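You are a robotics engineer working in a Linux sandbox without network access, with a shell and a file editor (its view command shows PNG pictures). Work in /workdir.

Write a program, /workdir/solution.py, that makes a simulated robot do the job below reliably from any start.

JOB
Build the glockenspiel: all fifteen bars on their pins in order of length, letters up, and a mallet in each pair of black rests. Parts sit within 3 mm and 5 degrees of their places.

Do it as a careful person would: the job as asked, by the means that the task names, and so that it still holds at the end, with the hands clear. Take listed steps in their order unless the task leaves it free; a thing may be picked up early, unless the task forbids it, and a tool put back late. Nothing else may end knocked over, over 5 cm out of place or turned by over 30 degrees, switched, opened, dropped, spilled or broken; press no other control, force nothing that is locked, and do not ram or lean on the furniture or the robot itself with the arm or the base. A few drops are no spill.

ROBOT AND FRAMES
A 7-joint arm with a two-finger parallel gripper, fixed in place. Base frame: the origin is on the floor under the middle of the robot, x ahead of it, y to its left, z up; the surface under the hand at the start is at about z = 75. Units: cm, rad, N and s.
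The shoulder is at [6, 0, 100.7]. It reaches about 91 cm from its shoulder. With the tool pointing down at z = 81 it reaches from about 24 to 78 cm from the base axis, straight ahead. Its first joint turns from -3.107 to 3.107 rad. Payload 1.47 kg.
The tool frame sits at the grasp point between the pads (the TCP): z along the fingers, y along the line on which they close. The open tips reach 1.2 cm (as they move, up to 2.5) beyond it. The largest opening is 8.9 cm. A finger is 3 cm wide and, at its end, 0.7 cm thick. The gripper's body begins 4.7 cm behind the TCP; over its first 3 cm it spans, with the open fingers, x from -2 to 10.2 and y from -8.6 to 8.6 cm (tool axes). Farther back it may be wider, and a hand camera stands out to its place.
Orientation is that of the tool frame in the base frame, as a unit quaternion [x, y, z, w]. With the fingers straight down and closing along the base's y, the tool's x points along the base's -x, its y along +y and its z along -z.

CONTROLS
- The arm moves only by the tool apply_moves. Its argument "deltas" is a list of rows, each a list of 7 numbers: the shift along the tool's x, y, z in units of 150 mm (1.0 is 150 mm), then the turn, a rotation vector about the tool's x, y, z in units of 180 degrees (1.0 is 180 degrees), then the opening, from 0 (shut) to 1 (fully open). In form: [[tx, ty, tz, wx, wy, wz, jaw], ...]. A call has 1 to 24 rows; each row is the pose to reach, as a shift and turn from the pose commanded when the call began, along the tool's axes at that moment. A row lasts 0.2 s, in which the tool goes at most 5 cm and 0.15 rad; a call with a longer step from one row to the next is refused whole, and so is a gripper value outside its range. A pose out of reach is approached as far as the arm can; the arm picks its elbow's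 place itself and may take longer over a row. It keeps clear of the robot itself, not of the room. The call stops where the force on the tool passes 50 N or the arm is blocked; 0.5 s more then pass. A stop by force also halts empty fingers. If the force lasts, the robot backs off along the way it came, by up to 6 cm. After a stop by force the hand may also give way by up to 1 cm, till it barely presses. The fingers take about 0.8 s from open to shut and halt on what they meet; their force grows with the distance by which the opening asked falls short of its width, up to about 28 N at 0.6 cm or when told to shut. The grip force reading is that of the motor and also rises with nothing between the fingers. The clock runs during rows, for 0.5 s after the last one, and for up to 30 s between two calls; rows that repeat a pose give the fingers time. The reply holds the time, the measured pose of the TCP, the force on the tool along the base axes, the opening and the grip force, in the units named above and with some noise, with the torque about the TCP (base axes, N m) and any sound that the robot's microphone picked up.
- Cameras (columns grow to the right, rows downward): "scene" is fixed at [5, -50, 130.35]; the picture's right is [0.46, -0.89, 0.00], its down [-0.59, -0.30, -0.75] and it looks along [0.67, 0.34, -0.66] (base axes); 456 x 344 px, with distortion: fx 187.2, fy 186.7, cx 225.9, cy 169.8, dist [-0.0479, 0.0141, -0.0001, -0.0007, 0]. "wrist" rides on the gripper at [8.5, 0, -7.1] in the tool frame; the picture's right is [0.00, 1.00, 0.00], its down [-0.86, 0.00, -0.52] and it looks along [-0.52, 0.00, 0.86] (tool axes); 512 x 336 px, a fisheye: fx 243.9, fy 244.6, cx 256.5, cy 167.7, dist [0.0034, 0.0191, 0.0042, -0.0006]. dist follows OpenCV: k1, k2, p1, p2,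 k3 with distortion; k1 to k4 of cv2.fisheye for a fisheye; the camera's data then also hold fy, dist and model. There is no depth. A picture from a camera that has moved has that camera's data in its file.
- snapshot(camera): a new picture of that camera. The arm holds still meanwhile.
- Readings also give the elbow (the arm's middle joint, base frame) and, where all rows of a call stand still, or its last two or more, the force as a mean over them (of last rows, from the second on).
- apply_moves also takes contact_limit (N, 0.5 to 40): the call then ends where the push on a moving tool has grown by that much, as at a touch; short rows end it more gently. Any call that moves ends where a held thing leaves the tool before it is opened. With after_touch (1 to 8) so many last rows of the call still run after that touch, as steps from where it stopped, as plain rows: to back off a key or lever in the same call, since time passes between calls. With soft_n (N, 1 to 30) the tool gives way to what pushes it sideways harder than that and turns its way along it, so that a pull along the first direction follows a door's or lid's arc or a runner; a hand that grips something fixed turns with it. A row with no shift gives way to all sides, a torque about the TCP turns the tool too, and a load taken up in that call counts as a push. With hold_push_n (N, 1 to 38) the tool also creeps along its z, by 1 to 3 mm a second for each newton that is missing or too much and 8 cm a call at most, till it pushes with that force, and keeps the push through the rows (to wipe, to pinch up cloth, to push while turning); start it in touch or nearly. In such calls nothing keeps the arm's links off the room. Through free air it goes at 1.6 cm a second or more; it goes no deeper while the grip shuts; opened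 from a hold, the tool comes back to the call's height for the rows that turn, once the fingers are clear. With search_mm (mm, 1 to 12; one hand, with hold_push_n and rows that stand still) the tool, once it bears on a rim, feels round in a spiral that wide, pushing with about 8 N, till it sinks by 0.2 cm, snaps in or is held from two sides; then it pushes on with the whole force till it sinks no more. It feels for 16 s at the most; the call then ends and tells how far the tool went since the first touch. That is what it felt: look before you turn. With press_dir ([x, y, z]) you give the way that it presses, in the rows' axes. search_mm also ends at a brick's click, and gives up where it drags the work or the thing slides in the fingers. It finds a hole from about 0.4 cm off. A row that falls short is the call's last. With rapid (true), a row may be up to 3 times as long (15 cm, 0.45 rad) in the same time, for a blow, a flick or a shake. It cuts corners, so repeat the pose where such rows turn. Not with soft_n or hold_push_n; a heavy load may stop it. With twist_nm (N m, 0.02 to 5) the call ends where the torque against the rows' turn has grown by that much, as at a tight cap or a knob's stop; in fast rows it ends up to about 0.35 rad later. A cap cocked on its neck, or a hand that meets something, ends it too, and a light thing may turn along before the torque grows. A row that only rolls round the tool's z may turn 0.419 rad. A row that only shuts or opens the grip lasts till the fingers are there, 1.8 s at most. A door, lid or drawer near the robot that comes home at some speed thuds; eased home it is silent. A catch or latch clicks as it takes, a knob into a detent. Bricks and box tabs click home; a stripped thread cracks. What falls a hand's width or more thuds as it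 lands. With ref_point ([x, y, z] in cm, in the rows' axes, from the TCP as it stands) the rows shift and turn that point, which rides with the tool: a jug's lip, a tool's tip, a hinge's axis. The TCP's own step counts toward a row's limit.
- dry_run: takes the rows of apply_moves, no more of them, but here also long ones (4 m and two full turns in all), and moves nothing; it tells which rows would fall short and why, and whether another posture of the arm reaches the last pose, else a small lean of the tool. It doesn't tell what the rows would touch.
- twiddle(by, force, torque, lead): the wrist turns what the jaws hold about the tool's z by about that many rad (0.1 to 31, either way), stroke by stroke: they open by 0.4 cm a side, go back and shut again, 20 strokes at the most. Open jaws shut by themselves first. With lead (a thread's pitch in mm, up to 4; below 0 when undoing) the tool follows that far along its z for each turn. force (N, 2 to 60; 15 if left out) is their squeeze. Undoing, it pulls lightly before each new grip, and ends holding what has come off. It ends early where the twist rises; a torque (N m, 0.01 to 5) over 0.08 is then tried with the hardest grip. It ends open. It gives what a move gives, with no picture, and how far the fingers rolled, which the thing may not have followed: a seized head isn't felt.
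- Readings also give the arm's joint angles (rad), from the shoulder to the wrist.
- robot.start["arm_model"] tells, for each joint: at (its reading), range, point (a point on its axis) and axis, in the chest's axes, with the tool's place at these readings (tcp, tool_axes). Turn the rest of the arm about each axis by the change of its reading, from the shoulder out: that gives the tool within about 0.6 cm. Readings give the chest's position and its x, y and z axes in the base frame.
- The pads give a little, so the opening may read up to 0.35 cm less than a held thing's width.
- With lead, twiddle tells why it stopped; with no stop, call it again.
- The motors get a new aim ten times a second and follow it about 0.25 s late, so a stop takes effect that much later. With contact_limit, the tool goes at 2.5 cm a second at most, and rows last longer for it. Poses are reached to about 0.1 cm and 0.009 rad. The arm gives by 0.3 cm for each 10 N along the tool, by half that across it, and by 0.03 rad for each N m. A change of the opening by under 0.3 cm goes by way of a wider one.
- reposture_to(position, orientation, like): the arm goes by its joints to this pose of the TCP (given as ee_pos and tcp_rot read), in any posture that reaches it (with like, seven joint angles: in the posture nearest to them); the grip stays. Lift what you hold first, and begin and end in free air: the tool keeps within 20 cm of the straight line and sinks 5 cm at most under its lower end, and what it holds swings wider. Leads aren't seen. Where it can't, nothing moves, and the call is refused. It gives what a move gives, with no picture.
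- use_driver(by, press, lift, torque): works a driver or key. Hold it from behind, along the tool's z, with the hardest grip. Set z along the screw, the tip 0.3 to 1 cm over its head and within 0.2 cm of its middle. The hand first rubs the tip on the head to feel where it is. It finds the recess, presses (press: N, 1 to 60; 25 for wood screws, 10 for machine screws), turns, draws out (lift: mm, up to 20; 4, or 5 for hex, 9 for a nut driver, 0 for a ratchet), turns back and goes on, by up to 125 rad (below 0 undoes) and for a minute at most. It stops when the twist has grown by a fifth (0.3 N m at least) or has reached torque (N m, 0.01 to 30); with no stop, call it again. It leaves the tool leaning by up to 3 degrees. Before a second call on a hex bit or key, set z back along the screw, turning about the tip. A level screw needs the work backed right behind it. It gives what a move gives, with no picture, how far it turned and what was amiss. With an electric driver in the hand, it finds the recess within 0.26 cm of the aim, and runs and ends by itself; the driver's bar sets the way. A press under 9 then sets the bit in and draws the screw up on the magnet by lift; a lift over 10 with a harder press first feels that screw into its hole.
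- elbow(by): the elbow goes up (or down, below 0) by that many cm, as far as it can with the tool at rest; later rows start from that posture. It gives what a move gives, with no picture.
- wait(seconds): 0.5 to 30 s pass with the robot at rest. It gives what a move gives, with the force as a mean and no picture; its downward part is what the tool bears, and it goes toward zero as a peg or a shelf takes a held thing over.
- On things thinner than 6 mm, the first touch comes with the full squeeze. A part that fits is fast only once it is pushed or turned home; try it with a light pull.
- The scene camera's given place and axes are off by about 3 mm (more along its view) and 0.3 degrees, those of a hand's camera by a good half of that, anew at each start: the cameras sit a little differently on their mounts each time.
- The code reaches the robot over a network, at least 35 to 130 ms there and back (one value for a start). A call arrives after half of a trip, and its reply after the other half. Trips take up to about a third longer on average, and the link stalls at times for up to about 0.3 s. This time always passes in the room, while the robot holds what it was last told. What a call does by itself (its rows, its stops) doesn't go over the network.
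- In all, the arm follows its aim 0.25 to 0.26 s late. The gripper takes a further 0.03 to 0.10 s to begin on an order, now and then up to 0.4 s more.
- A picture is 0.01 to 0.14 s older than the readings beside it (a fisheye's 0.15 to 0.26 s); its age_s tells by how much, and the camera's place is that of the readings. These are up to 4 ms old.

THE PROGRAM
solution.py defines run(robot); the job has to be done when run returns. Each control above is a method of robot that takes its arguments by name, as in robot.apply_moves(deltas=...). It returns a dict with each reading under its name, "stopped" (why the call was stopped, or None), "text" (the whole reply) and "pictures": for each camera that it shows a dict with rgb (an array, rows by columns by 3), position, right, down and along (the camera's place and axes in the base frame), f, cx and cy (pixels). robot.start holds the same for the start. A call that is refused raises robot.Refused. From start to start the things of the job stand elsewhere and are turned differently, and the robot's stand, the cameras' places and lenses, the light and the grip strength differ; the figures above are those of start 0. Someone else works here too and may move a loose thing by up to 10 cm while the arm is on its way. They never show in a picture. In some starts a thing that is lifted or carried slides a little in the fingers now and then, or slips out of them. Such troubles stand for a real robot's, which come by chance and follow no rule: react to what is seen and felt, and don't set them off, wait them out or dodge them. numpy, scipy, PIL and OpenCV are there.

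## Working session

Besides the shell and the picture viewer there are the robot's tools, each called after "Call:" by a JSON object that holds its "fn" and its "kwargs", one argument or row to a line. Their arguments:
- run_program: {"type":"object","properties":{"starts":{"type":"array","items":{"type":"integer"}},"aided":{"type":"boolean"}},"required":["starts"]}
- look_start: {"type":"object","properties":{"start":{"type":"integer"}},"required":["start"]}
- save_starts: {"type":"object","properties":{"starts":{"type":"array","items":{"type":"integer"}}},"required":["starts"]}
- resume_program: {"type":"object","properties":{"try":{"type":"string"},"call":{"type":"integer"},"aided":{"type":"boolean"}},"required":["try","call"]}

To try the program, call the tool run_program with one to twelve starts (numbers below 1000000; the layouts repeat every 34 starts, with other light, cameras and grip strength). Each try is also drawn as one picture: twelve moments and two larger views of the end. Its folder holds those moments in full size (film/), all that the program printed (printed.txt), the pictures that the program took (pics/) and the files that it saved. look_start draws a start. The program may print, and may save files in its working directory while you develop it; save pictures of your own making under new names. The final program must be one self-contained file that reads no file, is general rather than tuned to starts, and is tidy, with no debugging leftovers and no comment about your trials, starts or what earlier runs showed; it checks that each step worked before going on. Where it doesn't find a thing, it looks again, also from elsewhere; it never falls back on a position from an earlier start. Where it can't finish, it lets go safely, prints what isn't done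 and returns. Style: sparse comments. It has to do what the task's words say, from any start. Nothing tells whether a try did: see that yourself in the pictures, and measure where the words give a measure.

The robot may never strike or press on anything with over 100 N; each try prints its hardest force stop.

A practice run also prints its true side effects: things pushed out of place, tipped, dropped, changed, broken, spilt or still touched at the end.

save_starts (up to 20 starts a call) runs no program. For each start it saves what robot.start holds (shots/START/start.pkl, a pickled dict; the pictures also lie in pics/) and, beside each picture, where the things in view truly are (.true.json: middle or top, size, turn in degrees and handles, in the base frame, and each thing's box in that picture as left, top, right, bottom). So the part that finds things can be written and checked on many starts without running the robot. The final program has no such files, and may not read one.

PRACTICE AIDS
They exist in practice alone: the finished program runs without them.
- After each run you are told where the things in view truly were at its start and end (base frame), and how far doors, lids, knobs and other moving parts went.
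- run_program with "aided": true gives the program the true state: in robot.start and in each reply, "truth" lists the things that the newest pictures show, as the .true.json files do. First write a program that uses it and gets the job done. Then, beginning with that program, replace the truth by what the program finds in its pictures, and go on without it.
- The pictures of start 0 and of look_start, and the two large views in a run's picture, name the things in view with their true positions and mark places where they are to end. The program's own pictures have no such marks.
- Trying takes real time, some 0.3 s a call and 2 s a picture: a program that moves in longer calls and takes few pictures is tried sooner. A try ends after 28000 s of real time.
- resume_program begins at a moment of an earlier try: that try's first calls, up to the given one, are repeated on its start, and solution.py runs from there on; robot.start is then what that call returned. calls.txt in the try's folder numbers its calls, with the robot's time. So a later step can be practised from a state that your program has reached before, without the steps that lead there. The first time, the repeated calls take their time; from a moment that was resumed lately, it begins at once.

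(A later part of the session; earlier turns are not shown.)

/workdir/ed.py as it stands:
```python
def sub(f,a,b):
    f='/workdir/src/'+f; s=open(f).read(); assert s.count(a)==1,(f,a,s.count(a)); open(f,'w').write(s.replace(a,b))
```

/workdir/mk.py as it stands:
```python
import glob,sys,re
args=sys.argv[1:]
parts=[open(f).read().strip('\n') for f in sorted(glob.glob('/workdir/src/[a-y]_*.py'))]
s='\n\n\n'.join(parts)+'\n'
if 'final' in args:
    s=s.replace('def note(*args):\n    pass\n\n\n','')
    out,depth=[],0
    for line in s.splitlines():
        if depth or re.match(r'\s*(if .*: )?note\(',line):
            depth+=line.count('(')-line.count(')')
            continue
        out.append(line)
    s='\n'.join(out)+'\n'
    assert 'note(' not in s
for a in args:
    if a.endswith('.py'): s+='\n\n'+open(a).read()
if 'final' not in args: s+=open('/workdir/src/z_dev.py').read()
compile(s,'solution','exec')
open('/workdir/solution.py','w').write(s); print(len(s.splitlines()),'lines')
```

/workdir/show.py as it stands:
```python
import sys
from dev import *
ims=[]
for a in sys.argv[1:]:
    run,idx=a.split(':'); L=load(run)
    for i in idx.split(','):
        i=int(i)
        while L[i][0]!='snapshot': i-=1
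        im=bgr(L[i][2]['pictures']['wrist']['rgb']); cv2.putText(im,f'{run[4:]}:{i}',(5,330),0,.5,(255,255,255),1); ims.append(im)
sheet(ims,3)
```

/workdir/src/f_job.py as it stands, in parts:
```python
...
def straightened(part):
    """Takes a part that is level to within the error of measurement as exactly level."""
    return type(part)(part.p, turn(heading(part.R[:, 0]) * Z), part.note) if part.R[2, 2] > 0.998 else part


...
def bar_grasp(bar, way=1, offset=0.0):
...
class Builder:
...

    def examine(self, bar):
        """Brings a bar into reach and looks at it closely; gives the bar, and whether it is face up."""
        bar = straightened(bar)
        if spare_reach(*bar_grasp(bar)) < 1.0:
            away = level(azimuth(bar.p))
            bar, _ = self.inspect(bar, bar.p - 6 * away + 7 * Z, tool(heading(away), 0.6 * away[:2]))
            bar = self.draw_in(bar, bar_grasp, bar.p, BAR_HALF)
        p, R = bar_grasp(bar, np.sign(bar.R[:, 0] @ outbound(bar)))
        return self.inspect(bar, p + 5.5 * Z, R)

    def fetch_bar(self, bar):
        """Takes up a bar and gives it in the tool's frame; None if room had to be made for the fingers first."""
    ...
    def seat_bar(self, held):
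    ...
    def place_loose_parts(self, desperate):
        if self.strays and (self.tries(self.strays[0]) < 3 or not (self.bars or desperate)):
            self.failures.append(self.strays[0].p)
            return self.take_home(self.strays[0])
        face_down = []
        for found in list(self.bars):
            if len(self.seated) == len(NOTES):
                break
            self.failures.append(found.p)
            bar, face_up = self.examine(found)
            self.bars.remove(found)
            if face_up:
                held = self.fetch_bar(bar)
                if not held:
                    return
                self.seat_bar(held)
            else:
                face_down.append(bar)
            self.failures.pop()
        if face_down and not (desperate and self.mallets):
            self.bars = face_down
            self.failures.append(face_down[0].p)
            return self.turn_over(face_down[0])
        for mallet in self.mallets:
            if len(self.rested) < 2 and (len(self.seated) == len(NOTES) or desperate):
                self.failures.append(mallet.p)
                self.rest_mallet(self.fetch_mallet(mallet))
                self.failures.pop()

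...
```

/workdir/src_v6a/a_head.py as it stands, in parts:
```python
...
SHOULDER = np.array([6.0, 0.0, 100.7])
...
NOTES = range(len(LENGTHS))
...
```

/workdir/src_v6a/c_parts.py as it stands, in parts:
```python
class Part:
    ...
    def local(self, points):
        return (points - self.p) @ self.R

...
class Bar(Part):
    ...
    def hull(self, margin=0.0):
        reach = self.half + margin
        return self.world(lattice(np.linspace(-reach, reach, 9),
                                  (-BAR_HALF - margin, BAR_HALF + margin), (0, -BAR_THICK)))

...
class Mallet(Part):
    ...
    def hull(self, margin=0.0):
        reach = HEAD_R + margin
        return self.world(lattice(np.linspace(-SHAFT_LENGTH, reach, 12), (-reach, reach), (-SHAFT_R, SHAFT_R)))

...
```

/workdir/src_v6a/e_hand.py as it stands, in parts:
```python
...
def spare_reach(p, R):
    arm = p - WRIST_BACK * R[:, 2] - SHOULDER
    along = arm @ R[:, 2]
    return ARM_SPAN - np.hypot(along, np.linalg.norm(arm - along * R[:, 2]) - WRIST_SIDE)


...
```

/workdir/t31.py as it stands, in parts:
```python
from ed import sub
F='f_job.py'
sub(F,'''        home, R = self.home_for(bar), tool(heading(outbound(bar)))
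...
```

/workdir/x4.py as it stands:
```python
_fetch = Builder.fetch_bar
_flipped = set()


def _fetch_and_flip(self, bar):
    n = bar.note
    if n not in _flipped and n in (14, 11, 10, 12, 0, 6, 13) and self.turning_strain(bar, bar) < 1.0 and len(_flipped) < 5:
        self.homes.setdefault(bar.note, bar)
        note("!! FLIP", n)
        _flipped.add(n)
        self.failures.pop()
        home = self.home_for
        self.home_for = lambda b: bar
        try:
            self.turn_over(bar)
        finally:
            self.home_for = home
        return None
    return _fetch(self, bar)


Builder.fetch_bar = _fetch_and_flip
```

```bash
cd /workdir && awk '$1>=165 && $1<=215' runs/040_start0/notes.txt | grep -vE "seat|read|frame|correction|lowered|in hand|rested" | cut -c1-170; echo; grep -E " bar 12" runs/040_start0/notes.txt; for r in 039_start0 039_start1 039_start2 039_start4 040_start3 040_start4; do echo $r; grep -E "turning|touched|gripped|stood|left the" runs/$r/notes.txt | awk '/turning/{if(s)print s; s=$0; n=0; next} s&&n<9{n++; if(/touched/){s=s" T"$(NF-3)} else if(/gripped/){s=s" G"} else if(/stood/){print s" stood"; s=""} else if(/left the/){print s" LEFT "$7; s=""}}' | sed -E 's/ +/ /g' | cut -c1-150; done
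```

```text
 165   inspect [ 59.06 -12.23  77.64] [-0.06  0.01  0.15] 10.16 [1.   1.   1.   0.99]
 167   inspect [ 44.1  -17.23  77.49] [-0.05 -0.02 -0.08] 5.95 [1.   1.   1.   0.96]
 167 bar 6.00 0 [ 44.11 -17.23  77.52] -0.02 [1.   1.   1.   0.96] 262.90
 167 !! FLIP 6.00
 167   turning [ -2.24 -35.2    1.67] [ -2.24 -35.2    1.67] 0
 169   touched [ 0.05 -0.04  0.34] [-0.7, 0.2, 0.4]
 171   gripped 1.98 [ 0.04 -0.06  0.44]
 172 !! Setback: stopped in row 7: the held thing left the tool; the commanded pose is now the measured one
 175   unwound [-0.01 -0.06  0.01] [-0.389, -0.197, 0.009, 2.079, 0.0, 1.26, 0.0]
 189 survey [46.36 17.96 75.85] [0.93 1.  ] [0, 3, 4, 7, 14] {} [11.03  9.91  6.12  1.06  8.02 12.99  2.06  5.06 11.93  8.99] [(array([59.38, 28.04, 77.52]), array([13.02
 191   inspect [59.49 42.93 77.61] [ 0.1  -0.    0.03] 11.18 [1. 1. 1. 1.]
 193   inspect [59.46 42.93 77.59] [0.07 0.   0.  ] 11.13 [1. 1. 1. 1.]
 195   inspect [59.43 42.95 77.53] [ 0.05  0.03 -0.06] 11.08 [1. 1. 1. 1.]
 197   inspect [ 59.   -12.23  77.53] [-0.04 -0.02  0.06] 10.01 [1. 1. 1. 1.]
 199   inspect [ 59.05 -12.23  77.59] [-0.09 -0.02  0.12] 10.12 [1. 1. 1. 1.]
 201   inspect [ 59.03 -12.23  77.56] [-0.07 -0.01  0.09] 10.10 [1. 1. 1. 1.]
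 203   inspect [ 44.65 -17.28  77.55] [ 0.01 -0.04 -0.  ] 6.04 [1. 1. 1. 1.]
 203 bar 6.00 0 [ 44.64 -17.28  77.53] 0.01 [1. 1. 1. 1.] 306.80
 206   gripped 2.03 [0.03 0.02 0.01]
 215   unwound [ 0.03 -0.    0.03] [0.433, -0.194, 0.031, 2.073, 0.009, 1.265, -0.005]

 320 bar 12.00 0 [ 58.6  -22.33  77.53] 0.02 [1. 1. 1. 1.] 502.00
 530 bar 12.00 0 [ 58.16 -22.58  77.5 ] 0.01 [1. 1. 1. 1.] 819.00
039_start0
 32 turning [ -2.24 -25.05 1.67] [ -2.24 -25.05 1.67] 1.49 G stood
 58 turning [ 12.24 -24.96 1.68] [ 12.24 -24.96 1.68] 2.07 T0.66] T0.98] T0.19] G stood
 79 turning [12.26 25. 1.67] [12.26 25. 1.67] 0 T0.39] G LEFT 9:
 109 turning [ -1.42 -25.09 1.69] [ -2.22 -25.06 1.67] 1.49 G stood
 139 turning [ 13.49 -25.14 1.73] [12.23 24.97 1.67] 2.10 T0.21] G G G
 176 turning [ 12.29 -30.09 1.68] [ 12.29 -30.09 1.68] 0.82 T0.25] G stood
 204 turning [ -2.26 -35.17 1.72] [ -2.26 -35.17 1.72] 0 T0.29] G stood
 220 turning [12.31 35.18 1.63] [12.31 35.18 1.63] 0 T0.65] T1.03] T0.23] G LEFT 10:
 265 turning [12.31 25.01 1.69] [12.28 25.02 1.67] 0 T0.64] T0.97] G stood
 289 turning [ 12.61 -30.08 1.8 ] [12.28 25.02 1.67] 0.74 G
 307 turning [ -3.01 -35.12 1.69] [ -2.25 -35.14 1.72] 0 T0.67] T0.97] G stood
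 393 turning [ 12.22 -40.27 1.64] [ 12.22 -40.27 1.64] 0 T0.49] G stood
 428 turning [12.14 24.94 2.2 ] [12.24 24.95 1.67] 0 G stood
 459 turning [ 13.42 -40.23 1.68] [ 12.26 -40.25 1.64] 0 T0.94] T0.35] G stood
039_start1
 43 turning [ -2.19 -24.95 1.69] [ -2.19 -24.95 1.69] 0 G stood
 57 turning [12.26 25.05 1.7 ] [12.26 25.05 1.7 ] 0 T0.41] G stood
 74 turning [ 12.31 -24.95 1.69] [ 12.31 -24.95 1.69] 0 T0.69] T1.06] T0.18] G stood
 117 turning [ 12.3 -30.08 1.66] [ 12.3 -30.08 1.66] 0 T0.36] G stood
 145 turning [ -2.16 -35.15 1.7 ] [ -2.16 -35.15 1.7 ] 0 T0.43] G stood
 162 turning [12.31 35.22 1.71] [12.31 35.22 1.71] 0 T0.65] T1.04] T0.49] G stood
 233 turning [ 12.35 -40.29 1.64] [ 12.35 -40.29 1.64] 0 T] G stood
 268 turning [ -3.35 -24.89 1.79] [ -2.21 -25.03 1.69] 0 G stood
 286 turning [ 12.6 -25.05 1.73] [ 12.29 -25.03 1.69] 0 T0.78] T1.01] G stood
 310 turning [12.99 25.04 1.64] [12.24 24.97 1.7 ] 0 T0.87] T] G stood
 334 turning [ 12.65 -30.07 1.68] [ 12.3 -30.13 1.66] 0 T] G stood
 355 turning [ -1.65 -35.12 1.68] [ -2.18 -35.22 1.7 ] 0 T0.67] T1.07] T1.07] G G T0.29] G G G
 435 turning [ -1.61 -35.08 1.73] [ -2.15 -35.17 1.7 ] 0 T0.59] G stood
 456 turning [13.2 35.33 1.76] [12.19 35.23 1.71] 0 T] T0.16] G stood
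 479 turning [ 13.26 -40.23 1.72] [12.19 35.23 1.71] 0 T] T1.03] G G G
 556 turning [ 13.35 -40.14 1.67] [12.14 35.24 1.71] 0 T0.93] T1.08] G stood
039_start2
 32 turning [ -2.21 -25.02 1.85] [ -2.21 -25.02 1.85] 0 G stood
 58 turning [ 12.31 -24.92 1.84] [ 12.31 -24.92 1.84] 2.05 T0.58] G stood
 75 turning [12.39 25.03 1.9 ] [12.39 25.03 1.9 ] 0 T0.24] G stood
 114 turning [ 12.28 -30.12 1.85] [ 12.28 -30.12 1.85] 2.36 T0.14] G stood
 131 turning [ -2.21 -35.19 1.83] [ -2.21 -35.19 1.83] 2.27 T0.23] G stood
 245 turning [ -1.47 -25.02 1.85] [ -2.23 -25.01 1.85] 0 G stood
 264 turning [ 12.44 -24.95 1.83] [ 12.33 -24.96 1.84] 2.05 T0.62] T0.91] G stood
 288 turning [13.24 24.61 1.8 ] [ 12.33 -24.96 1.84] 2.09 T] T0.69] T0.69] T0.67] T0.04] G G G
 369 turning [14.07 24.66 1.79] [ 12.27 -35.15 1.82] 2.18 G G
 401 turning [ 12.64 -30.12 1.77] [ 12.32 -30.1 1.85] 2.16 T0.36] G stood
 422 turning [ -2.8 -35.09 1.79] [-2.22 30.08 1.89] 0 T0.53] G stood
 465 turning [ 12.31 -40.27 1.85] [ 12.31 -40.27 1.85] 2.09 T0.35] G stood
 557 turning [ 12.32 -35.21 1.79] [ 12.34 -24.92 1.84] 2.13 G
 572 turning [ 13.49 -40.21 1.82] [ 12.34 -24.92 1.84] 2.08 T0.17] G
 605 turning [ 12.37 -25. 2.36] [ 12.35 -24.96 1.84] 2.08 G
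 637 turning [ 12.38 -24.94 2.33] [ 12.35 -24.96 1.84] 2.08 G G
 696 turning [ 12.51 -40.27 2.35] [ 12.35 -24.94 1.84] 2.08 G
 728 turning [ 12.34 -24.91 2.37] [ 12.34 -24.95 1.84] 2.08 G
 760 turning [ 12.42 -24.9 2.28] [ 12.37 -24.96 1.84] 2.08 G G G
 844 turning [ 12.44 -40.16 1.77] [ 12.31 -40.28 1.85] 2.08 T] G stood
 865 turning [ 12.5 -25.01 1.8 ] [ 12.34 -24.96 1.84] 2.08 T0.55] G stood
039_start4
 43 turning [ -2.24 -25.02 1.75] [ -2.24 -25.02 1.75] 0.76 G stood
 58 turning [12.35 24.93 1.77] [12.35 24.93 1.77] 0 T0.31] G stood
 75 turning [ 12.24 -25. 1.68] [ 12.24 -25. 1.68] 1.92 T0.65] T0.99] T0.32] G stood
 118 turning [ 12.26 -30.13 1.73] [ 12.26 -30.13 1.73] 1.26 T0.24] G stood
 146 turning [ -2.32 -35.17 1.72] [ -2.32 -35.17 1.72] 0 T0.35] G stood
 162 turning [12.38 35.17 1.73] [12.38 35.17 1.73] 0 T0.52] G stood
 223 turning [ 12.23 -40.34 1.67] [ 12.23 -40.34 1.67] 0 T] G stood
 289 turning [ -1.79 -25.1 1.69] [-2.21 35.18 1.72] 0 G stood
 307 turning [13.14 25.16 1.79] [12.29 24.97 1.77] 0 T0.68] T] G stood
 331 turning [ 12.76 -30.07 1.8 ] [12.29 24.97 1.77] 0.26 T0.41] G stood
 352 turning [ -3.09 -35.18 1.73] [ -2.28 -35.2 1.72] 0 T0.67] T0.95] G stood
 375 turning [ 12.41 -35.14 1.8 ] [12.29 24.97 1.77] 0 T0.62] T0.89] G stood
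 399 turning [13.43 35.23 1.87] [12.27 35.18 1.73] 0 T0.82] G stood
 421 turning [ 13.16 -40.16 1.8 ] [ 12.2 -40.31 1.67] 0 T0.78] T0.88] G stood
040_start3
 32 turning [ -2.24 -25.05 1.65] [ -2.24 -25.05 1.65] 0 G stood
 129 turning [12.28 24.98 1.65] [12.28 24.98 1.65] 0 T0.37] G LEFT 7:
 251 turning [12.18 26.81 1.76] [12.18 26.81 1.76] 0 T0.44] G stood
 616 turning [-0.92 21.32 0.57] [-2.24 24.93 1.72] 0 G
 678 turning [ 1.16 20.67 0.59] [-2.24 24.95 1.72] 0
 729 turning [-1.7 20.66 0.59] [-2.24 24.93 1.72] 0
 771 turning [10.24 20.74 0.55] [-2.24 24.95 1.72] 0 T1.07] T0.44] G
 814 turning [10.43 20.76 0.56] [-2.24 24.93 1.72] 0 G G G
 928 turning [ -2.38 -24.4 1.72] [ -2.26 -25.03 1.65] 0 G stood
 978 turning [-2.22 25.15 1.72] [-2.17 25.05 1.72] 0 G stood
1048 turning [13.48 24.93 1.7 ] [ 12.2 -25.01 1.65] 2.09 T0.68] T0.67] T0.68] T0.68] G
1086 turning [13.4 24.87 1.75] [ 12.18 -25.04 1.65] 2.09 T0.67] T0.64] G T0.45] G G
1160 turning [13.4 24.85 1.71] [ 12.21 -25.05 1.65] 2.09 T0.71] T0.69] T0.69] T0.69] G G T0.86] T0.84] T]
040_start4
 43 turning [ -2.18 -25. 1.7 ] [ -2.18 -25. 1.7 ] 0.77 G stood
 89 turning [12.25 25. 1.76] [12.25 25. 1.76] 0 T0.37] G stood
 173 turning [ -2.19 -35.21 1.73] [ -2.19 -35.21 1.73] 0 T0.34] G stood
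 234 turning [12.33 35.25 1.76] [12.33 35.25 1.76] 0 T0.58] G stood
 335 turning [ 12.28 -40.29 1.71] [ 12.28 -40.29 1.71] 0 T0.44] G stood
 396 turning [ -1.53 -25. 1.78] [-2.25 35.13 1.77] 0 G stood
 461 turning [13.3 25.11 1.69] [12.35 25. 1.76] 0 T0.83] T1.02] G stood
 524 turning [ -2.93 -35.14 1.73] [ -2.21 -35.19 1.73] 0 T0.62] T0.97] T0.04] G stood
 581 turning [13.68 35.28 1.67] [12.26 35.27 1.76] 0 T1.03] G stood
 630 turning [ 13.08 -40.31 1.72] [ 12.3 -40.29 1.71] 0 T0.78] T0.99] G stood
```

```bash
cd /workdir && awk '($1>=790 && $1<=850) || ($1>=1002 && $1<=1066)' runs/040_start0/notes.txt | grep -vE "seat|read|frame|correction|lowered|in hand|rested|unwound" | cut -c1-150; python show.py 040_start0:795,842,1012,1058 2>&1 | tail -1
```

```text
 795   turning [13.19 32.3   1.74] [ 12.21 -40.29   1.68] 0
 798   touched [-0.05  0.09  1.4 ] [-0.4, -0.4, 1.4]
 800   touched [-0.01  0.04  1.39] [-0.6, -0.1, 0.5]
 802   touched [-0.04  0.07  1.38] [-0.2, -0.8, 0.3]
 802   separating [-1.    0.01 -0.  ] -0.20 3.66 1.46
 806   gripped 2.04 [-0.09 -0.   -0.07]
 826 survey [46.36 18.   75.85] [0.94 0.98] [0, 1, 2, 3, 4, 5, 6, 7, 8, 10, 11, 12, 14] {} [13.08  9.01] [(array([59.37, 28.07, 77.49]), array([13.01,
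 828   inspect [59.51 50.19 77.51] [-0.01  0.09  0.  ] 13.04 [1. 1. 1. 1.]
 830   inspect [59.55 50.19 77.58] [-0.05  0.09  0.08] 13.14 [1. 1. 1. 1.]
 832   inspect [59.57 50.18 77.62] [-0.07  0.1   0.11] 13.18 [1. 1. 1. 1.]
 834   inspect [58.59 54.49 77.56] [-0.05  0.12  0.06] 9.07 [1. 1. 1. 1.]
 834 bar 9.00 0 [58.59 54.49 77.53] -0.10 [1. 1. 1. 1.] 1312.00
 837   drawn True 2.50 [58.49 53.4  79.92  1.48  0.05  0.5 ] [58.45 53.39 79.91] None
 840   inspect [58.26 51.95 77.38] [-0.09 -0.06 -0.15] 8.92 [0.83 1.   1.   1.  ]
 840 bar 9.00 0 [58.28 51.95 77.41] -0.09 [0.81 1.   1.   1.  ] 1324.80
 842   touched [ 0.02 -0.03  0.86] [-0.4, -0.2, 0.9]
 844   touched [-0.02 -0.02  0.87] [-0.7, -0.7, 0.9]
 846   touched [-0.02 -0.03  0.83] [-0.1, 0.4, -0.4]
 848   touched [-0.   -0.02  0.78] [-0.2, -0.3, 0.9]
 848 !! Setback: a bar cannot be gripped
1002 strays [(array([13.19, 31.47,  1.5 ]), 8.4, array([0., 0., 1.])), (array([13.25, 31.5 ,  1.64]), 8.248225943736003, array([-0.02,  0.01,  1.  ]))
1002 survey [46.34 18.   75.85] [0.94 1.  ] [0, 1, 2, 3, 4, 5, 6, 7, 8, 10, 11, 12, 14] {} [8.98] [(array([59.37, 28.07, 77.5 ]), array([13.03, 10.07,
1006   inspect [59.43 53.6  77.48] [-0.03  0.11 -0.  ] 9.02 [ 1.  1. nan  1.]
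1006 bar 9.00 0 [59.43 53.6  77.47] -0.05 [ 1. nan  1.  1.] 1605.10
1009   drawn True 2.50 [59.37 52.51 79.86  1.52  0.03  0.5 ] [59.4  52.48 79.86] None
1012   inspect [59.22 51.11 77.36] [-0.07  0.   -0.11] 8.78 [0.86 1.   1.   1.  ]
1012 bar 9.00 0 [59.3  51.09 77.51] -0.06 [0.78 1.   1.   1.  ] 1618.10
1014   touched [-0.05 -0.01  0.76] [-0.1, -0.9, 1.2]
1016   touched [0.04 0.02 0.77] [-0.3, 0.4, 1.4]
1018   touched [0.02 0.02 0.79] [-0.1, 0.3, 0.5]
1020   touched [ 0.05 -0.02  0.71] [-0.2, 0.4, -0.1]
1020   separating [-1.    0.06 -0.  ] 0.58 4.13 2.29
1027   gripped 2.00 [0.01 0.02 0.09]
1047 strays [(array([13.23, 31.17,  1.65]), 8.4, array([-0.06, -0.  ,  1.  ])), (array([13.22, 31.11,  1.73]), 8.242084316085018, array([ 0.  , -0.01,
1047 survey [46.37 17.99 75.85] [0.95 1.  ] [0, 1, 2, 3, 4, 5, 6, 7, 8, 10, 11, 12, 14] {} [9.05] [(array([59.37, 28.08, 77.5 ]), array([13.01, 10.08,
1050   inspect [59.4  53.18 77.55] [ 0.01  0.12 -0.03] 9.13 [ 1.  1. nan  1.]
1050 bar 9.00 0 [59.41 53.19 77.5 ] -0.06 [ 1. nan  1.  1.] 1685.40
1053   drawn True 2.00 [59.37 52.59 79.89  1.51  0.03  0.5 ] [59.4  52.54 79.82] None
1056   inspect [59.22 51.12 77.34] [-0.06 -0.08 -0.16] 8.79 [1. 1. 1. 1.]
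1056 bar 9.00 0 [59.28 51.11 77.45] -0.07 [1. 1. 1. 1.] 1698.30
1058   touched [-0.02 -0.01  0.84] [0.3, -0.9, 0.3]
1060   touched [0.04 0.03 0.83] [0.0, 0.1, 0.5]
1062   touched [0.02 0.02 0.83] [0.0, -0.3, -0.2]
1064   touched [0.04 0.03 0.8 ] [-0.8, -0.6, 1.1]
1064   separating [-1.    0.07 -0.  ] 0.48 4.26 2.25
```

View /workdir/v/o.png

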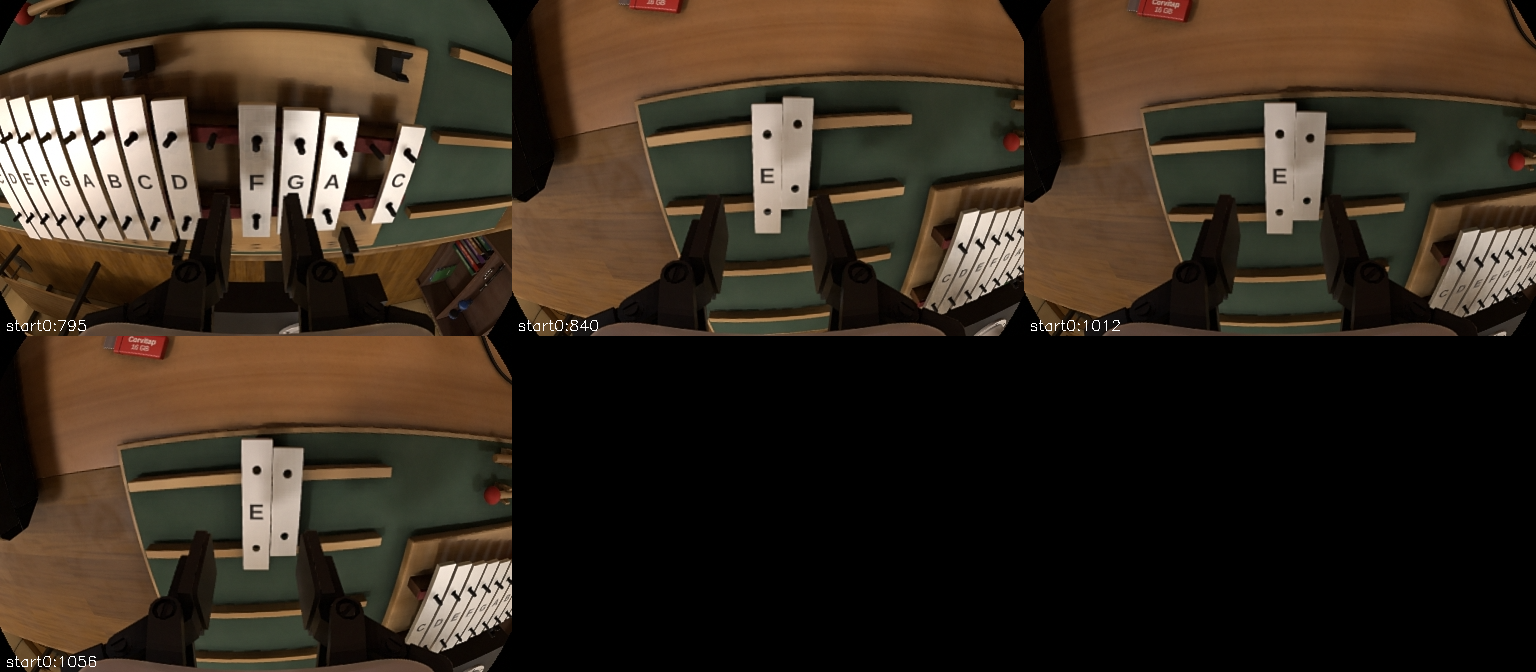

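```bash
cd /workdir && python - <<'EOF'
from ed import sub
F='f_job.py'
sub(F,'''        for found in list(self.bars):
            if len(self.seated) == len(NOTES):
                break
            self.failures.append(found.p)
            bar, face_up = self.examine(found)
            self.bars.remove(found)
            if face_up:
                held = self.fetch_bar(bar)
                if not held:
                    return
                self.seat_bar(held)
            else:
                face_down.append(bar)
            self.failures.pop()
        if face_down and not (desperate and self.mallets):
            self.bars = face_down
''','''        for bar in list(self.bars):
            if len(self.seated) == len(NOTES) or self.is_penned(bar) and not desperate:
                continue
            self.failures.append(bar.p)
            self.bars.remove(bar)
            bar, face_up = self.examine(bar)
            if face_up:
                held = self.fetch_bar(bar)
                if not held:
                    return
                self.seat_bar(held)
            else:
                self.bars.append(bar)
                face_down.append(bar)
            self.failures.pop()
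        if face_down and not (desperate and self.mallets):
''')
sub(F,'''    def examine(self, bar):''','''    def is_penned(self, bar):
        """Whether the bar is out of reach, and another one lies where it would be drawn."""
        side = np.sign(bar.local(SHOULDER)[1])
        return spare_reach(*bar_grasp(straightened(bar))) < 1.0 and any(
            abs(x) < bar.half and 1 < side * y < 20 for other in self.bars for x, y, _ in bar.local(other.hull()))

    def examine(self, bar):''')
EOF
grep -n "def is_penned" -A7 src/f_job.py; sed -n 1,60p src/c_parts.py
```

```text
486:    def is_penned(self, bar):
487-        """Whether the bar is out of reach, and another one lies where it would be drawn."""
488-        side = np.sign(bar.local(SHOULDER)[1])
489-        return spare_reach(*bar_grasp(straightened(bar))) < 1.0 and any(
490-            abs(x) < bar.half and 1 < side * y < 20 for other in self.bars for x, y, _ in bar.local(other.hull()))
491-
492-    def examine(self, bar):
493-        """Brings a bar into reach and looks at it closely; gives the bar, and whether it is face up."""

class Part:
    """A rigid part. Subclasses give its outline in groups, each brighter inside in one image."""

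    def __init__(self, p, R, note=0.0):
        self.p, self.R, self.note = np.array(p, float), R, note

    def world(self, points):
        return points @ self.R.T + self.p

    def local(self, points):
        return (points - self.p) @ self.R

    def moved(self, step):
        return type(self)(self.world(step[:3]), self.R @ turn(step[3:6]), self.note + step[6])

    def carried(self, shift, rotation=np.eye(3)):
        return type(self)(rotation @ self.p + shift, rotation @ self.R, self.note)

    @staticmethod
    def join(*groups):
        columns = [[], [], [], [], []]
        for number, points, along, outward, shown in groups:
            values = (points, along + 0 * points, outward + 0 * points,
                      np.full(len(points), number), np.ones(len(points), bool) & shown)
            for column, value in zip(columns, values):
                column.append(value)
        return [np.concatenate(column) for column in columns]


class Bar(Part):
    """Origin in the middle of the top face, x along the bar."""

    @property
    def half(self):
        return bar_length(self.note) / 2

    def hull(self, margin=0.0):
        reach = self.half + margin
        return self.world(lattice(np.linspace(-reach, reach, 9),
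                                  (-BAR_HALF - margin, BAR_HALF + margin), (0, -BAR_THICK)))

    def rim(self):
        side = np.linspace(-1, 1, 9)[:, None] * self.half * X + BAR_HALF * Y
        return self.world(np.vstack([side, -side]))

    def contrast(self, view):
        return [view.shine] * 4

    def fitness(self, view):
        sides, *ends, holes = np.nan_to_num(support(self, [view]))
        return 0.25 * sides + 0.25 * max(ends) + 0.5 * holes

    def outline(self, eye):
        along = np.linspace(-1, 1, 18)[:, None] * (self.half - 0.3) * X
        across = np.linspace(-0.7, 0.7, 7)[:, None] * Y
        ring = np.array([level(a) for a in np.arange(12) * np.pi / 6])
        groups = []
        for side in (-1, 1):
            groups += [(0, along + side * BAR_HALF * Y, X, side * Y, True),
```

```bash
cd /workdir && sed -i 's/abs(x) < bar.half and 1 < side \* y < 20/abs(x) < bar.half and 2 < side * y < 20/' src/f_job.py && python mk.py x4.py
```

```text
1459 lines
```

Call:
{"fn": "run_program", "kwargs": {
  "starts": [0,3,2]
}}

```text
start 0: the program ran to its end; ended at 1187 s after 725 calls; force stops 0; side effects: none; picture: runs/041_start0/film.png
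truly, at the start (base frame, cm): glockenspiel frame middle [45.8, 18.0, 78.5], turned -90.0 degrees; chime bar middle [44.1, -7.0, 77.2], turned -93.0 degrees; chime bar middle [44.1, 53.2, 77.2], turned -88.0 degrees; chime bar middle [44.1, -22.3, 77.2], turned -90.0 degrees; chime bar middle [44.1, 43.0, 77.2], turned -92.0 degrees; chime bar middle [44.1, -12.1, 77.2], turned -87.0 degrees; chime bar middle [44.1, 58.3, 77.2], turned -89.0 degrees; chime bar middle [44.1, -17.2, 77.2], turned -91.0 degrees; chime bar middle [44.1, 48.1, 77.2], turned -93.0 degrees; chime bar middle [58.6, -17.2, 77.2], turned -88.0 degrees; chime bar middle [58.6, 58.3, 77.2], turned -90.0 degrees; chime bar middle [58.6, -12.1, 77.2], turned -92.0 degrees; chime bar middle [58.6, 43.0, 77.2], turned -87.0 degrees; chime bar middle [58.6, -22.3, 77.2], turned -89.0 degrees; chime bar middle [58.6, 53.2, 77.2], turned -91.0 degrees; chime bar middle [58.6, -7.0, 77.2], turned -93.0 degrees
truly, at the end (base frame, cm): glockenspiel frame middle [45.8, 18.0, 78.5], turned -90.0 degrees; chime bar middle [46.3, 35.1, 79.8], turned -90.0 degrees; chime bar middle [46.3, 32.7, 79.8], turned -91.0 degrees; chime bar middle [46.4, 30.2, 79.8], turned -90.0 degrees; chime bar middle [46.4, 27.7, 79.8], turned -90.0 degrees; chime bar middle [46.4, 25.4, 79.8], turned -90.0 degrees; chime bar middle [46.4, 22.9, 79.8], turned -90.0 degrees; chime bar middle [46.4, 20.5, 79.8], turned -90.0 degrees; chime bar middle [46.4, 18.0, 79.8], turned -90.0 degrees; chime bar middle [46.4, 15.6, 79.8], turned -90.0 degrees; chime bar middle [46.3, 13.2, 79.8], turned -90.0 degrees; chime bar middle [46.4, 10.6, 79.8], turned -90.0 degrees; chime bar middle [46.4, 8.2, 79.8], turned -90.0 degrees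; chime bar middle [46.4, 5.7, 79.8], turned -90.0 degrees; chime bar middle [46.3, 3.3, 79.8], turned -90.0 degrees; chime bar middle [46.4, 0.8, 79.8], turned -90.0 degrees
Setback: stopped in row 10: the held thing left the tool; the commanded pose is now the measured one
Setback: stopped in row 22: the held thing left the tool; the commanded pose is now the measured one
The glockenspiel is built.

start 3: the program ran to its end; ended at 1051 s after 622 calls; force stops 0; side effects: none; picture: runs/041_start3/film.png
truly, at the start (base frame, cm): glockenspiel frame middle [35.8, 33.0, 78.5], turned -90.0 degrees; chime bar middle [34.1, 8.0, 77.2], turned -93.0 degrees; chime bar middle [34.1, 68.2, 77.2], turned -88.0 degrees; chime bar middle [34.1, -7.3, 77.2], turned -90.0 degrees; chime bar middle [34.1, 58.0, 77.2], turned -92.0 degrees; chime bar middle [34.1, 2.9, 77.2], turned -87.0 degrees; chime bar middle [34.1, 73.3, 77.2], turned -89.0 degrees; chime bar middle [34.1, -2.2, 77.2], turned -91.0 degrees; chime bar middle [34.1, 63.1, 77.2], turned -93.0 degrees; chime bar middle [48.6, -2.2, 77.2], turned -88.0 degrees; chime bar middle [48.6, 73.3, 77.2], turned -90.0 degrees; chime bar middle [48.6, 2.9, 77.2], turned -92.0 degrees; chime bar middle [48.6, 58.0, 77.2], turned -87.0 degrees; chime bar middle [48.6, -7.3, 77.2], turned -89.0 degrees; chime bar middle [48.6, 68.2, 77.2], turned -91.0 degrees; chime bar middle [48.6, 8.0, 77.2], turned -93.0 degrees
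truly, at the end (base frame, cm): glockenspiel frame middle [35.8, 33.0, 78.5], turned -90.0 degrees; chime bar middle [36.3, 50.1, 79.8], turned -90.0 degrees; chime bar middle [36.4, 47.6, 79.8], turned -90.0 degrees; chime bar middle [36.3, 45.3, 79.8], turned -90.0 degrees; chime bar middle [36.3, 42.9, 79.8], turned -90.0 degrees; chime bar middle [36.4, 40.4, 79.8], turned -90.0 degrees; chime bar middle [36.2, 37.9, 79.8], turned -90.0 degrees; chime bar middle [36.3, 35.5, 79.8], turned -90.0 degrees; chime bar middle [36.4, 33.0, 79.8], turned -90.0 degrees; chime bar middle [36.4, 30.6, 79.8], turned -90.0 degrees; chime bar middle [36.3, 28.1, 79.8], turned -90.0 degrees; chime bar middle [36.4, 25.6, 79.8], turned -90.0 degrees; chime bar middle [36.4, 23.2, 79.8], turned -90.0 degrees; chime bar middle [36.4, 20.8, 79.8], turned -90.0 degrees; chime bar middle [36.3, 18.3, 79.8], turned -89.0 degrees; chime bar middle [36.4, 15.8, 79.8], turned -91.0 degrees
Setback: the arm fell short
The glockenspiel is built.

start 2: the program ran to its end; ended at 940 s after 562 calls; force stops 0; side effects: none; picture: runs/041_start2/film.png
truly, at the start (base frame, cm): glockenspiel frame middle [35.8, 33.0, 78.5], turned -90.0 degrees; chime bar middle [34.1, 8.0, 77.2], turned -93.0 degrees; chime bar middle [34.1, 68.2, 77.2], turned -88.0 degrees; chime bar middle [34.1, -7.3, 77.2], turned -90.0 degrees; chime bar middle [34.1, 58.0, 77.2], turned -92.0 degrees; chime bar middle [34.1, 2.9, 77.2], turned -87.0 degrees; chime bar middle [34.1, 73.3, 77.2], turned -89.0 degrees; chime bar middle [34.1, -2.2, 77.2], turned -91.0 degrees; chime bar middle [34.1, 63.1, 77.2], turned -93.0 degrees; chime bar middle [48.6, -2.2, 77.2], turned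 -88.0 degrees; chime bar middle [48.6, 73.3, 77.2], turned -90.0 degrees; chime bar middle [48.6, 2.9, 77.2], turned -92.0 degrees; chime bar middle [48.6, 58.0, 77.2], turned -87.0 degrees; chime bar middle [48.6, -7.3, 77.2], turned -89.0 degrees; chime bar middle [48.6, 68.2, 77.2], turned -91.0 degrees; chime bar middle [48.6, 8.0, 77.2], turned -93.0 degrees
truly, at the end (base frame, cm): glockenspiel frame middle [35.8, 33.0, 78.5], turned -90.0 degrees; chime bar middle [36.3, 50.1, 79.8], turned -90.0 degrees; chime bar middle [36.3, 47.7, 79.8], turned -90.0 degrees; chime bar middle [36.3, 45.2, 79.8], turned -90.0 degrees; chime bar middle [36.4, 42.7, 79.8], turned -90.0 degrees; chime bar middle [36.4, 40.4, 79.8], turned -90.0 degrees; chime bar middle [36.4, 37.8, 79.8], turned -90.0 degrees; chime bar middle [36.4, 35.5, 79.8], turned -90.0 degrees; chime bar middle [36.3, 33.1, 79.8], turned -90.0 degrees; chime bar middle [36.4, 30.6, 79.8], turned -90.0 degrees; chime bar middle [36.3, 28.1, 79.8], turned -90.0 degrees; chime bar middle [36.4, 25.6, 79.8], turned -90.0 degrees; chime bar middle [36.4, 23.2, 79.8], turned -90.0 degrees; chime bar middle [36.4, 20.8, 79.8], turned -90.0 degrees; chime bar middle [36.3, 18.3, 79.8], turned -90.0 degrees; chime bar middle [36.4, 15.8, 79.8], turned -90.0 degrees
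The glockenspiel is built.
```

```bash
cd /workdir && rm -rf src_v6a && cp -r src src_v6 && python mk.py x10.py
```

```text
1467 lines
```

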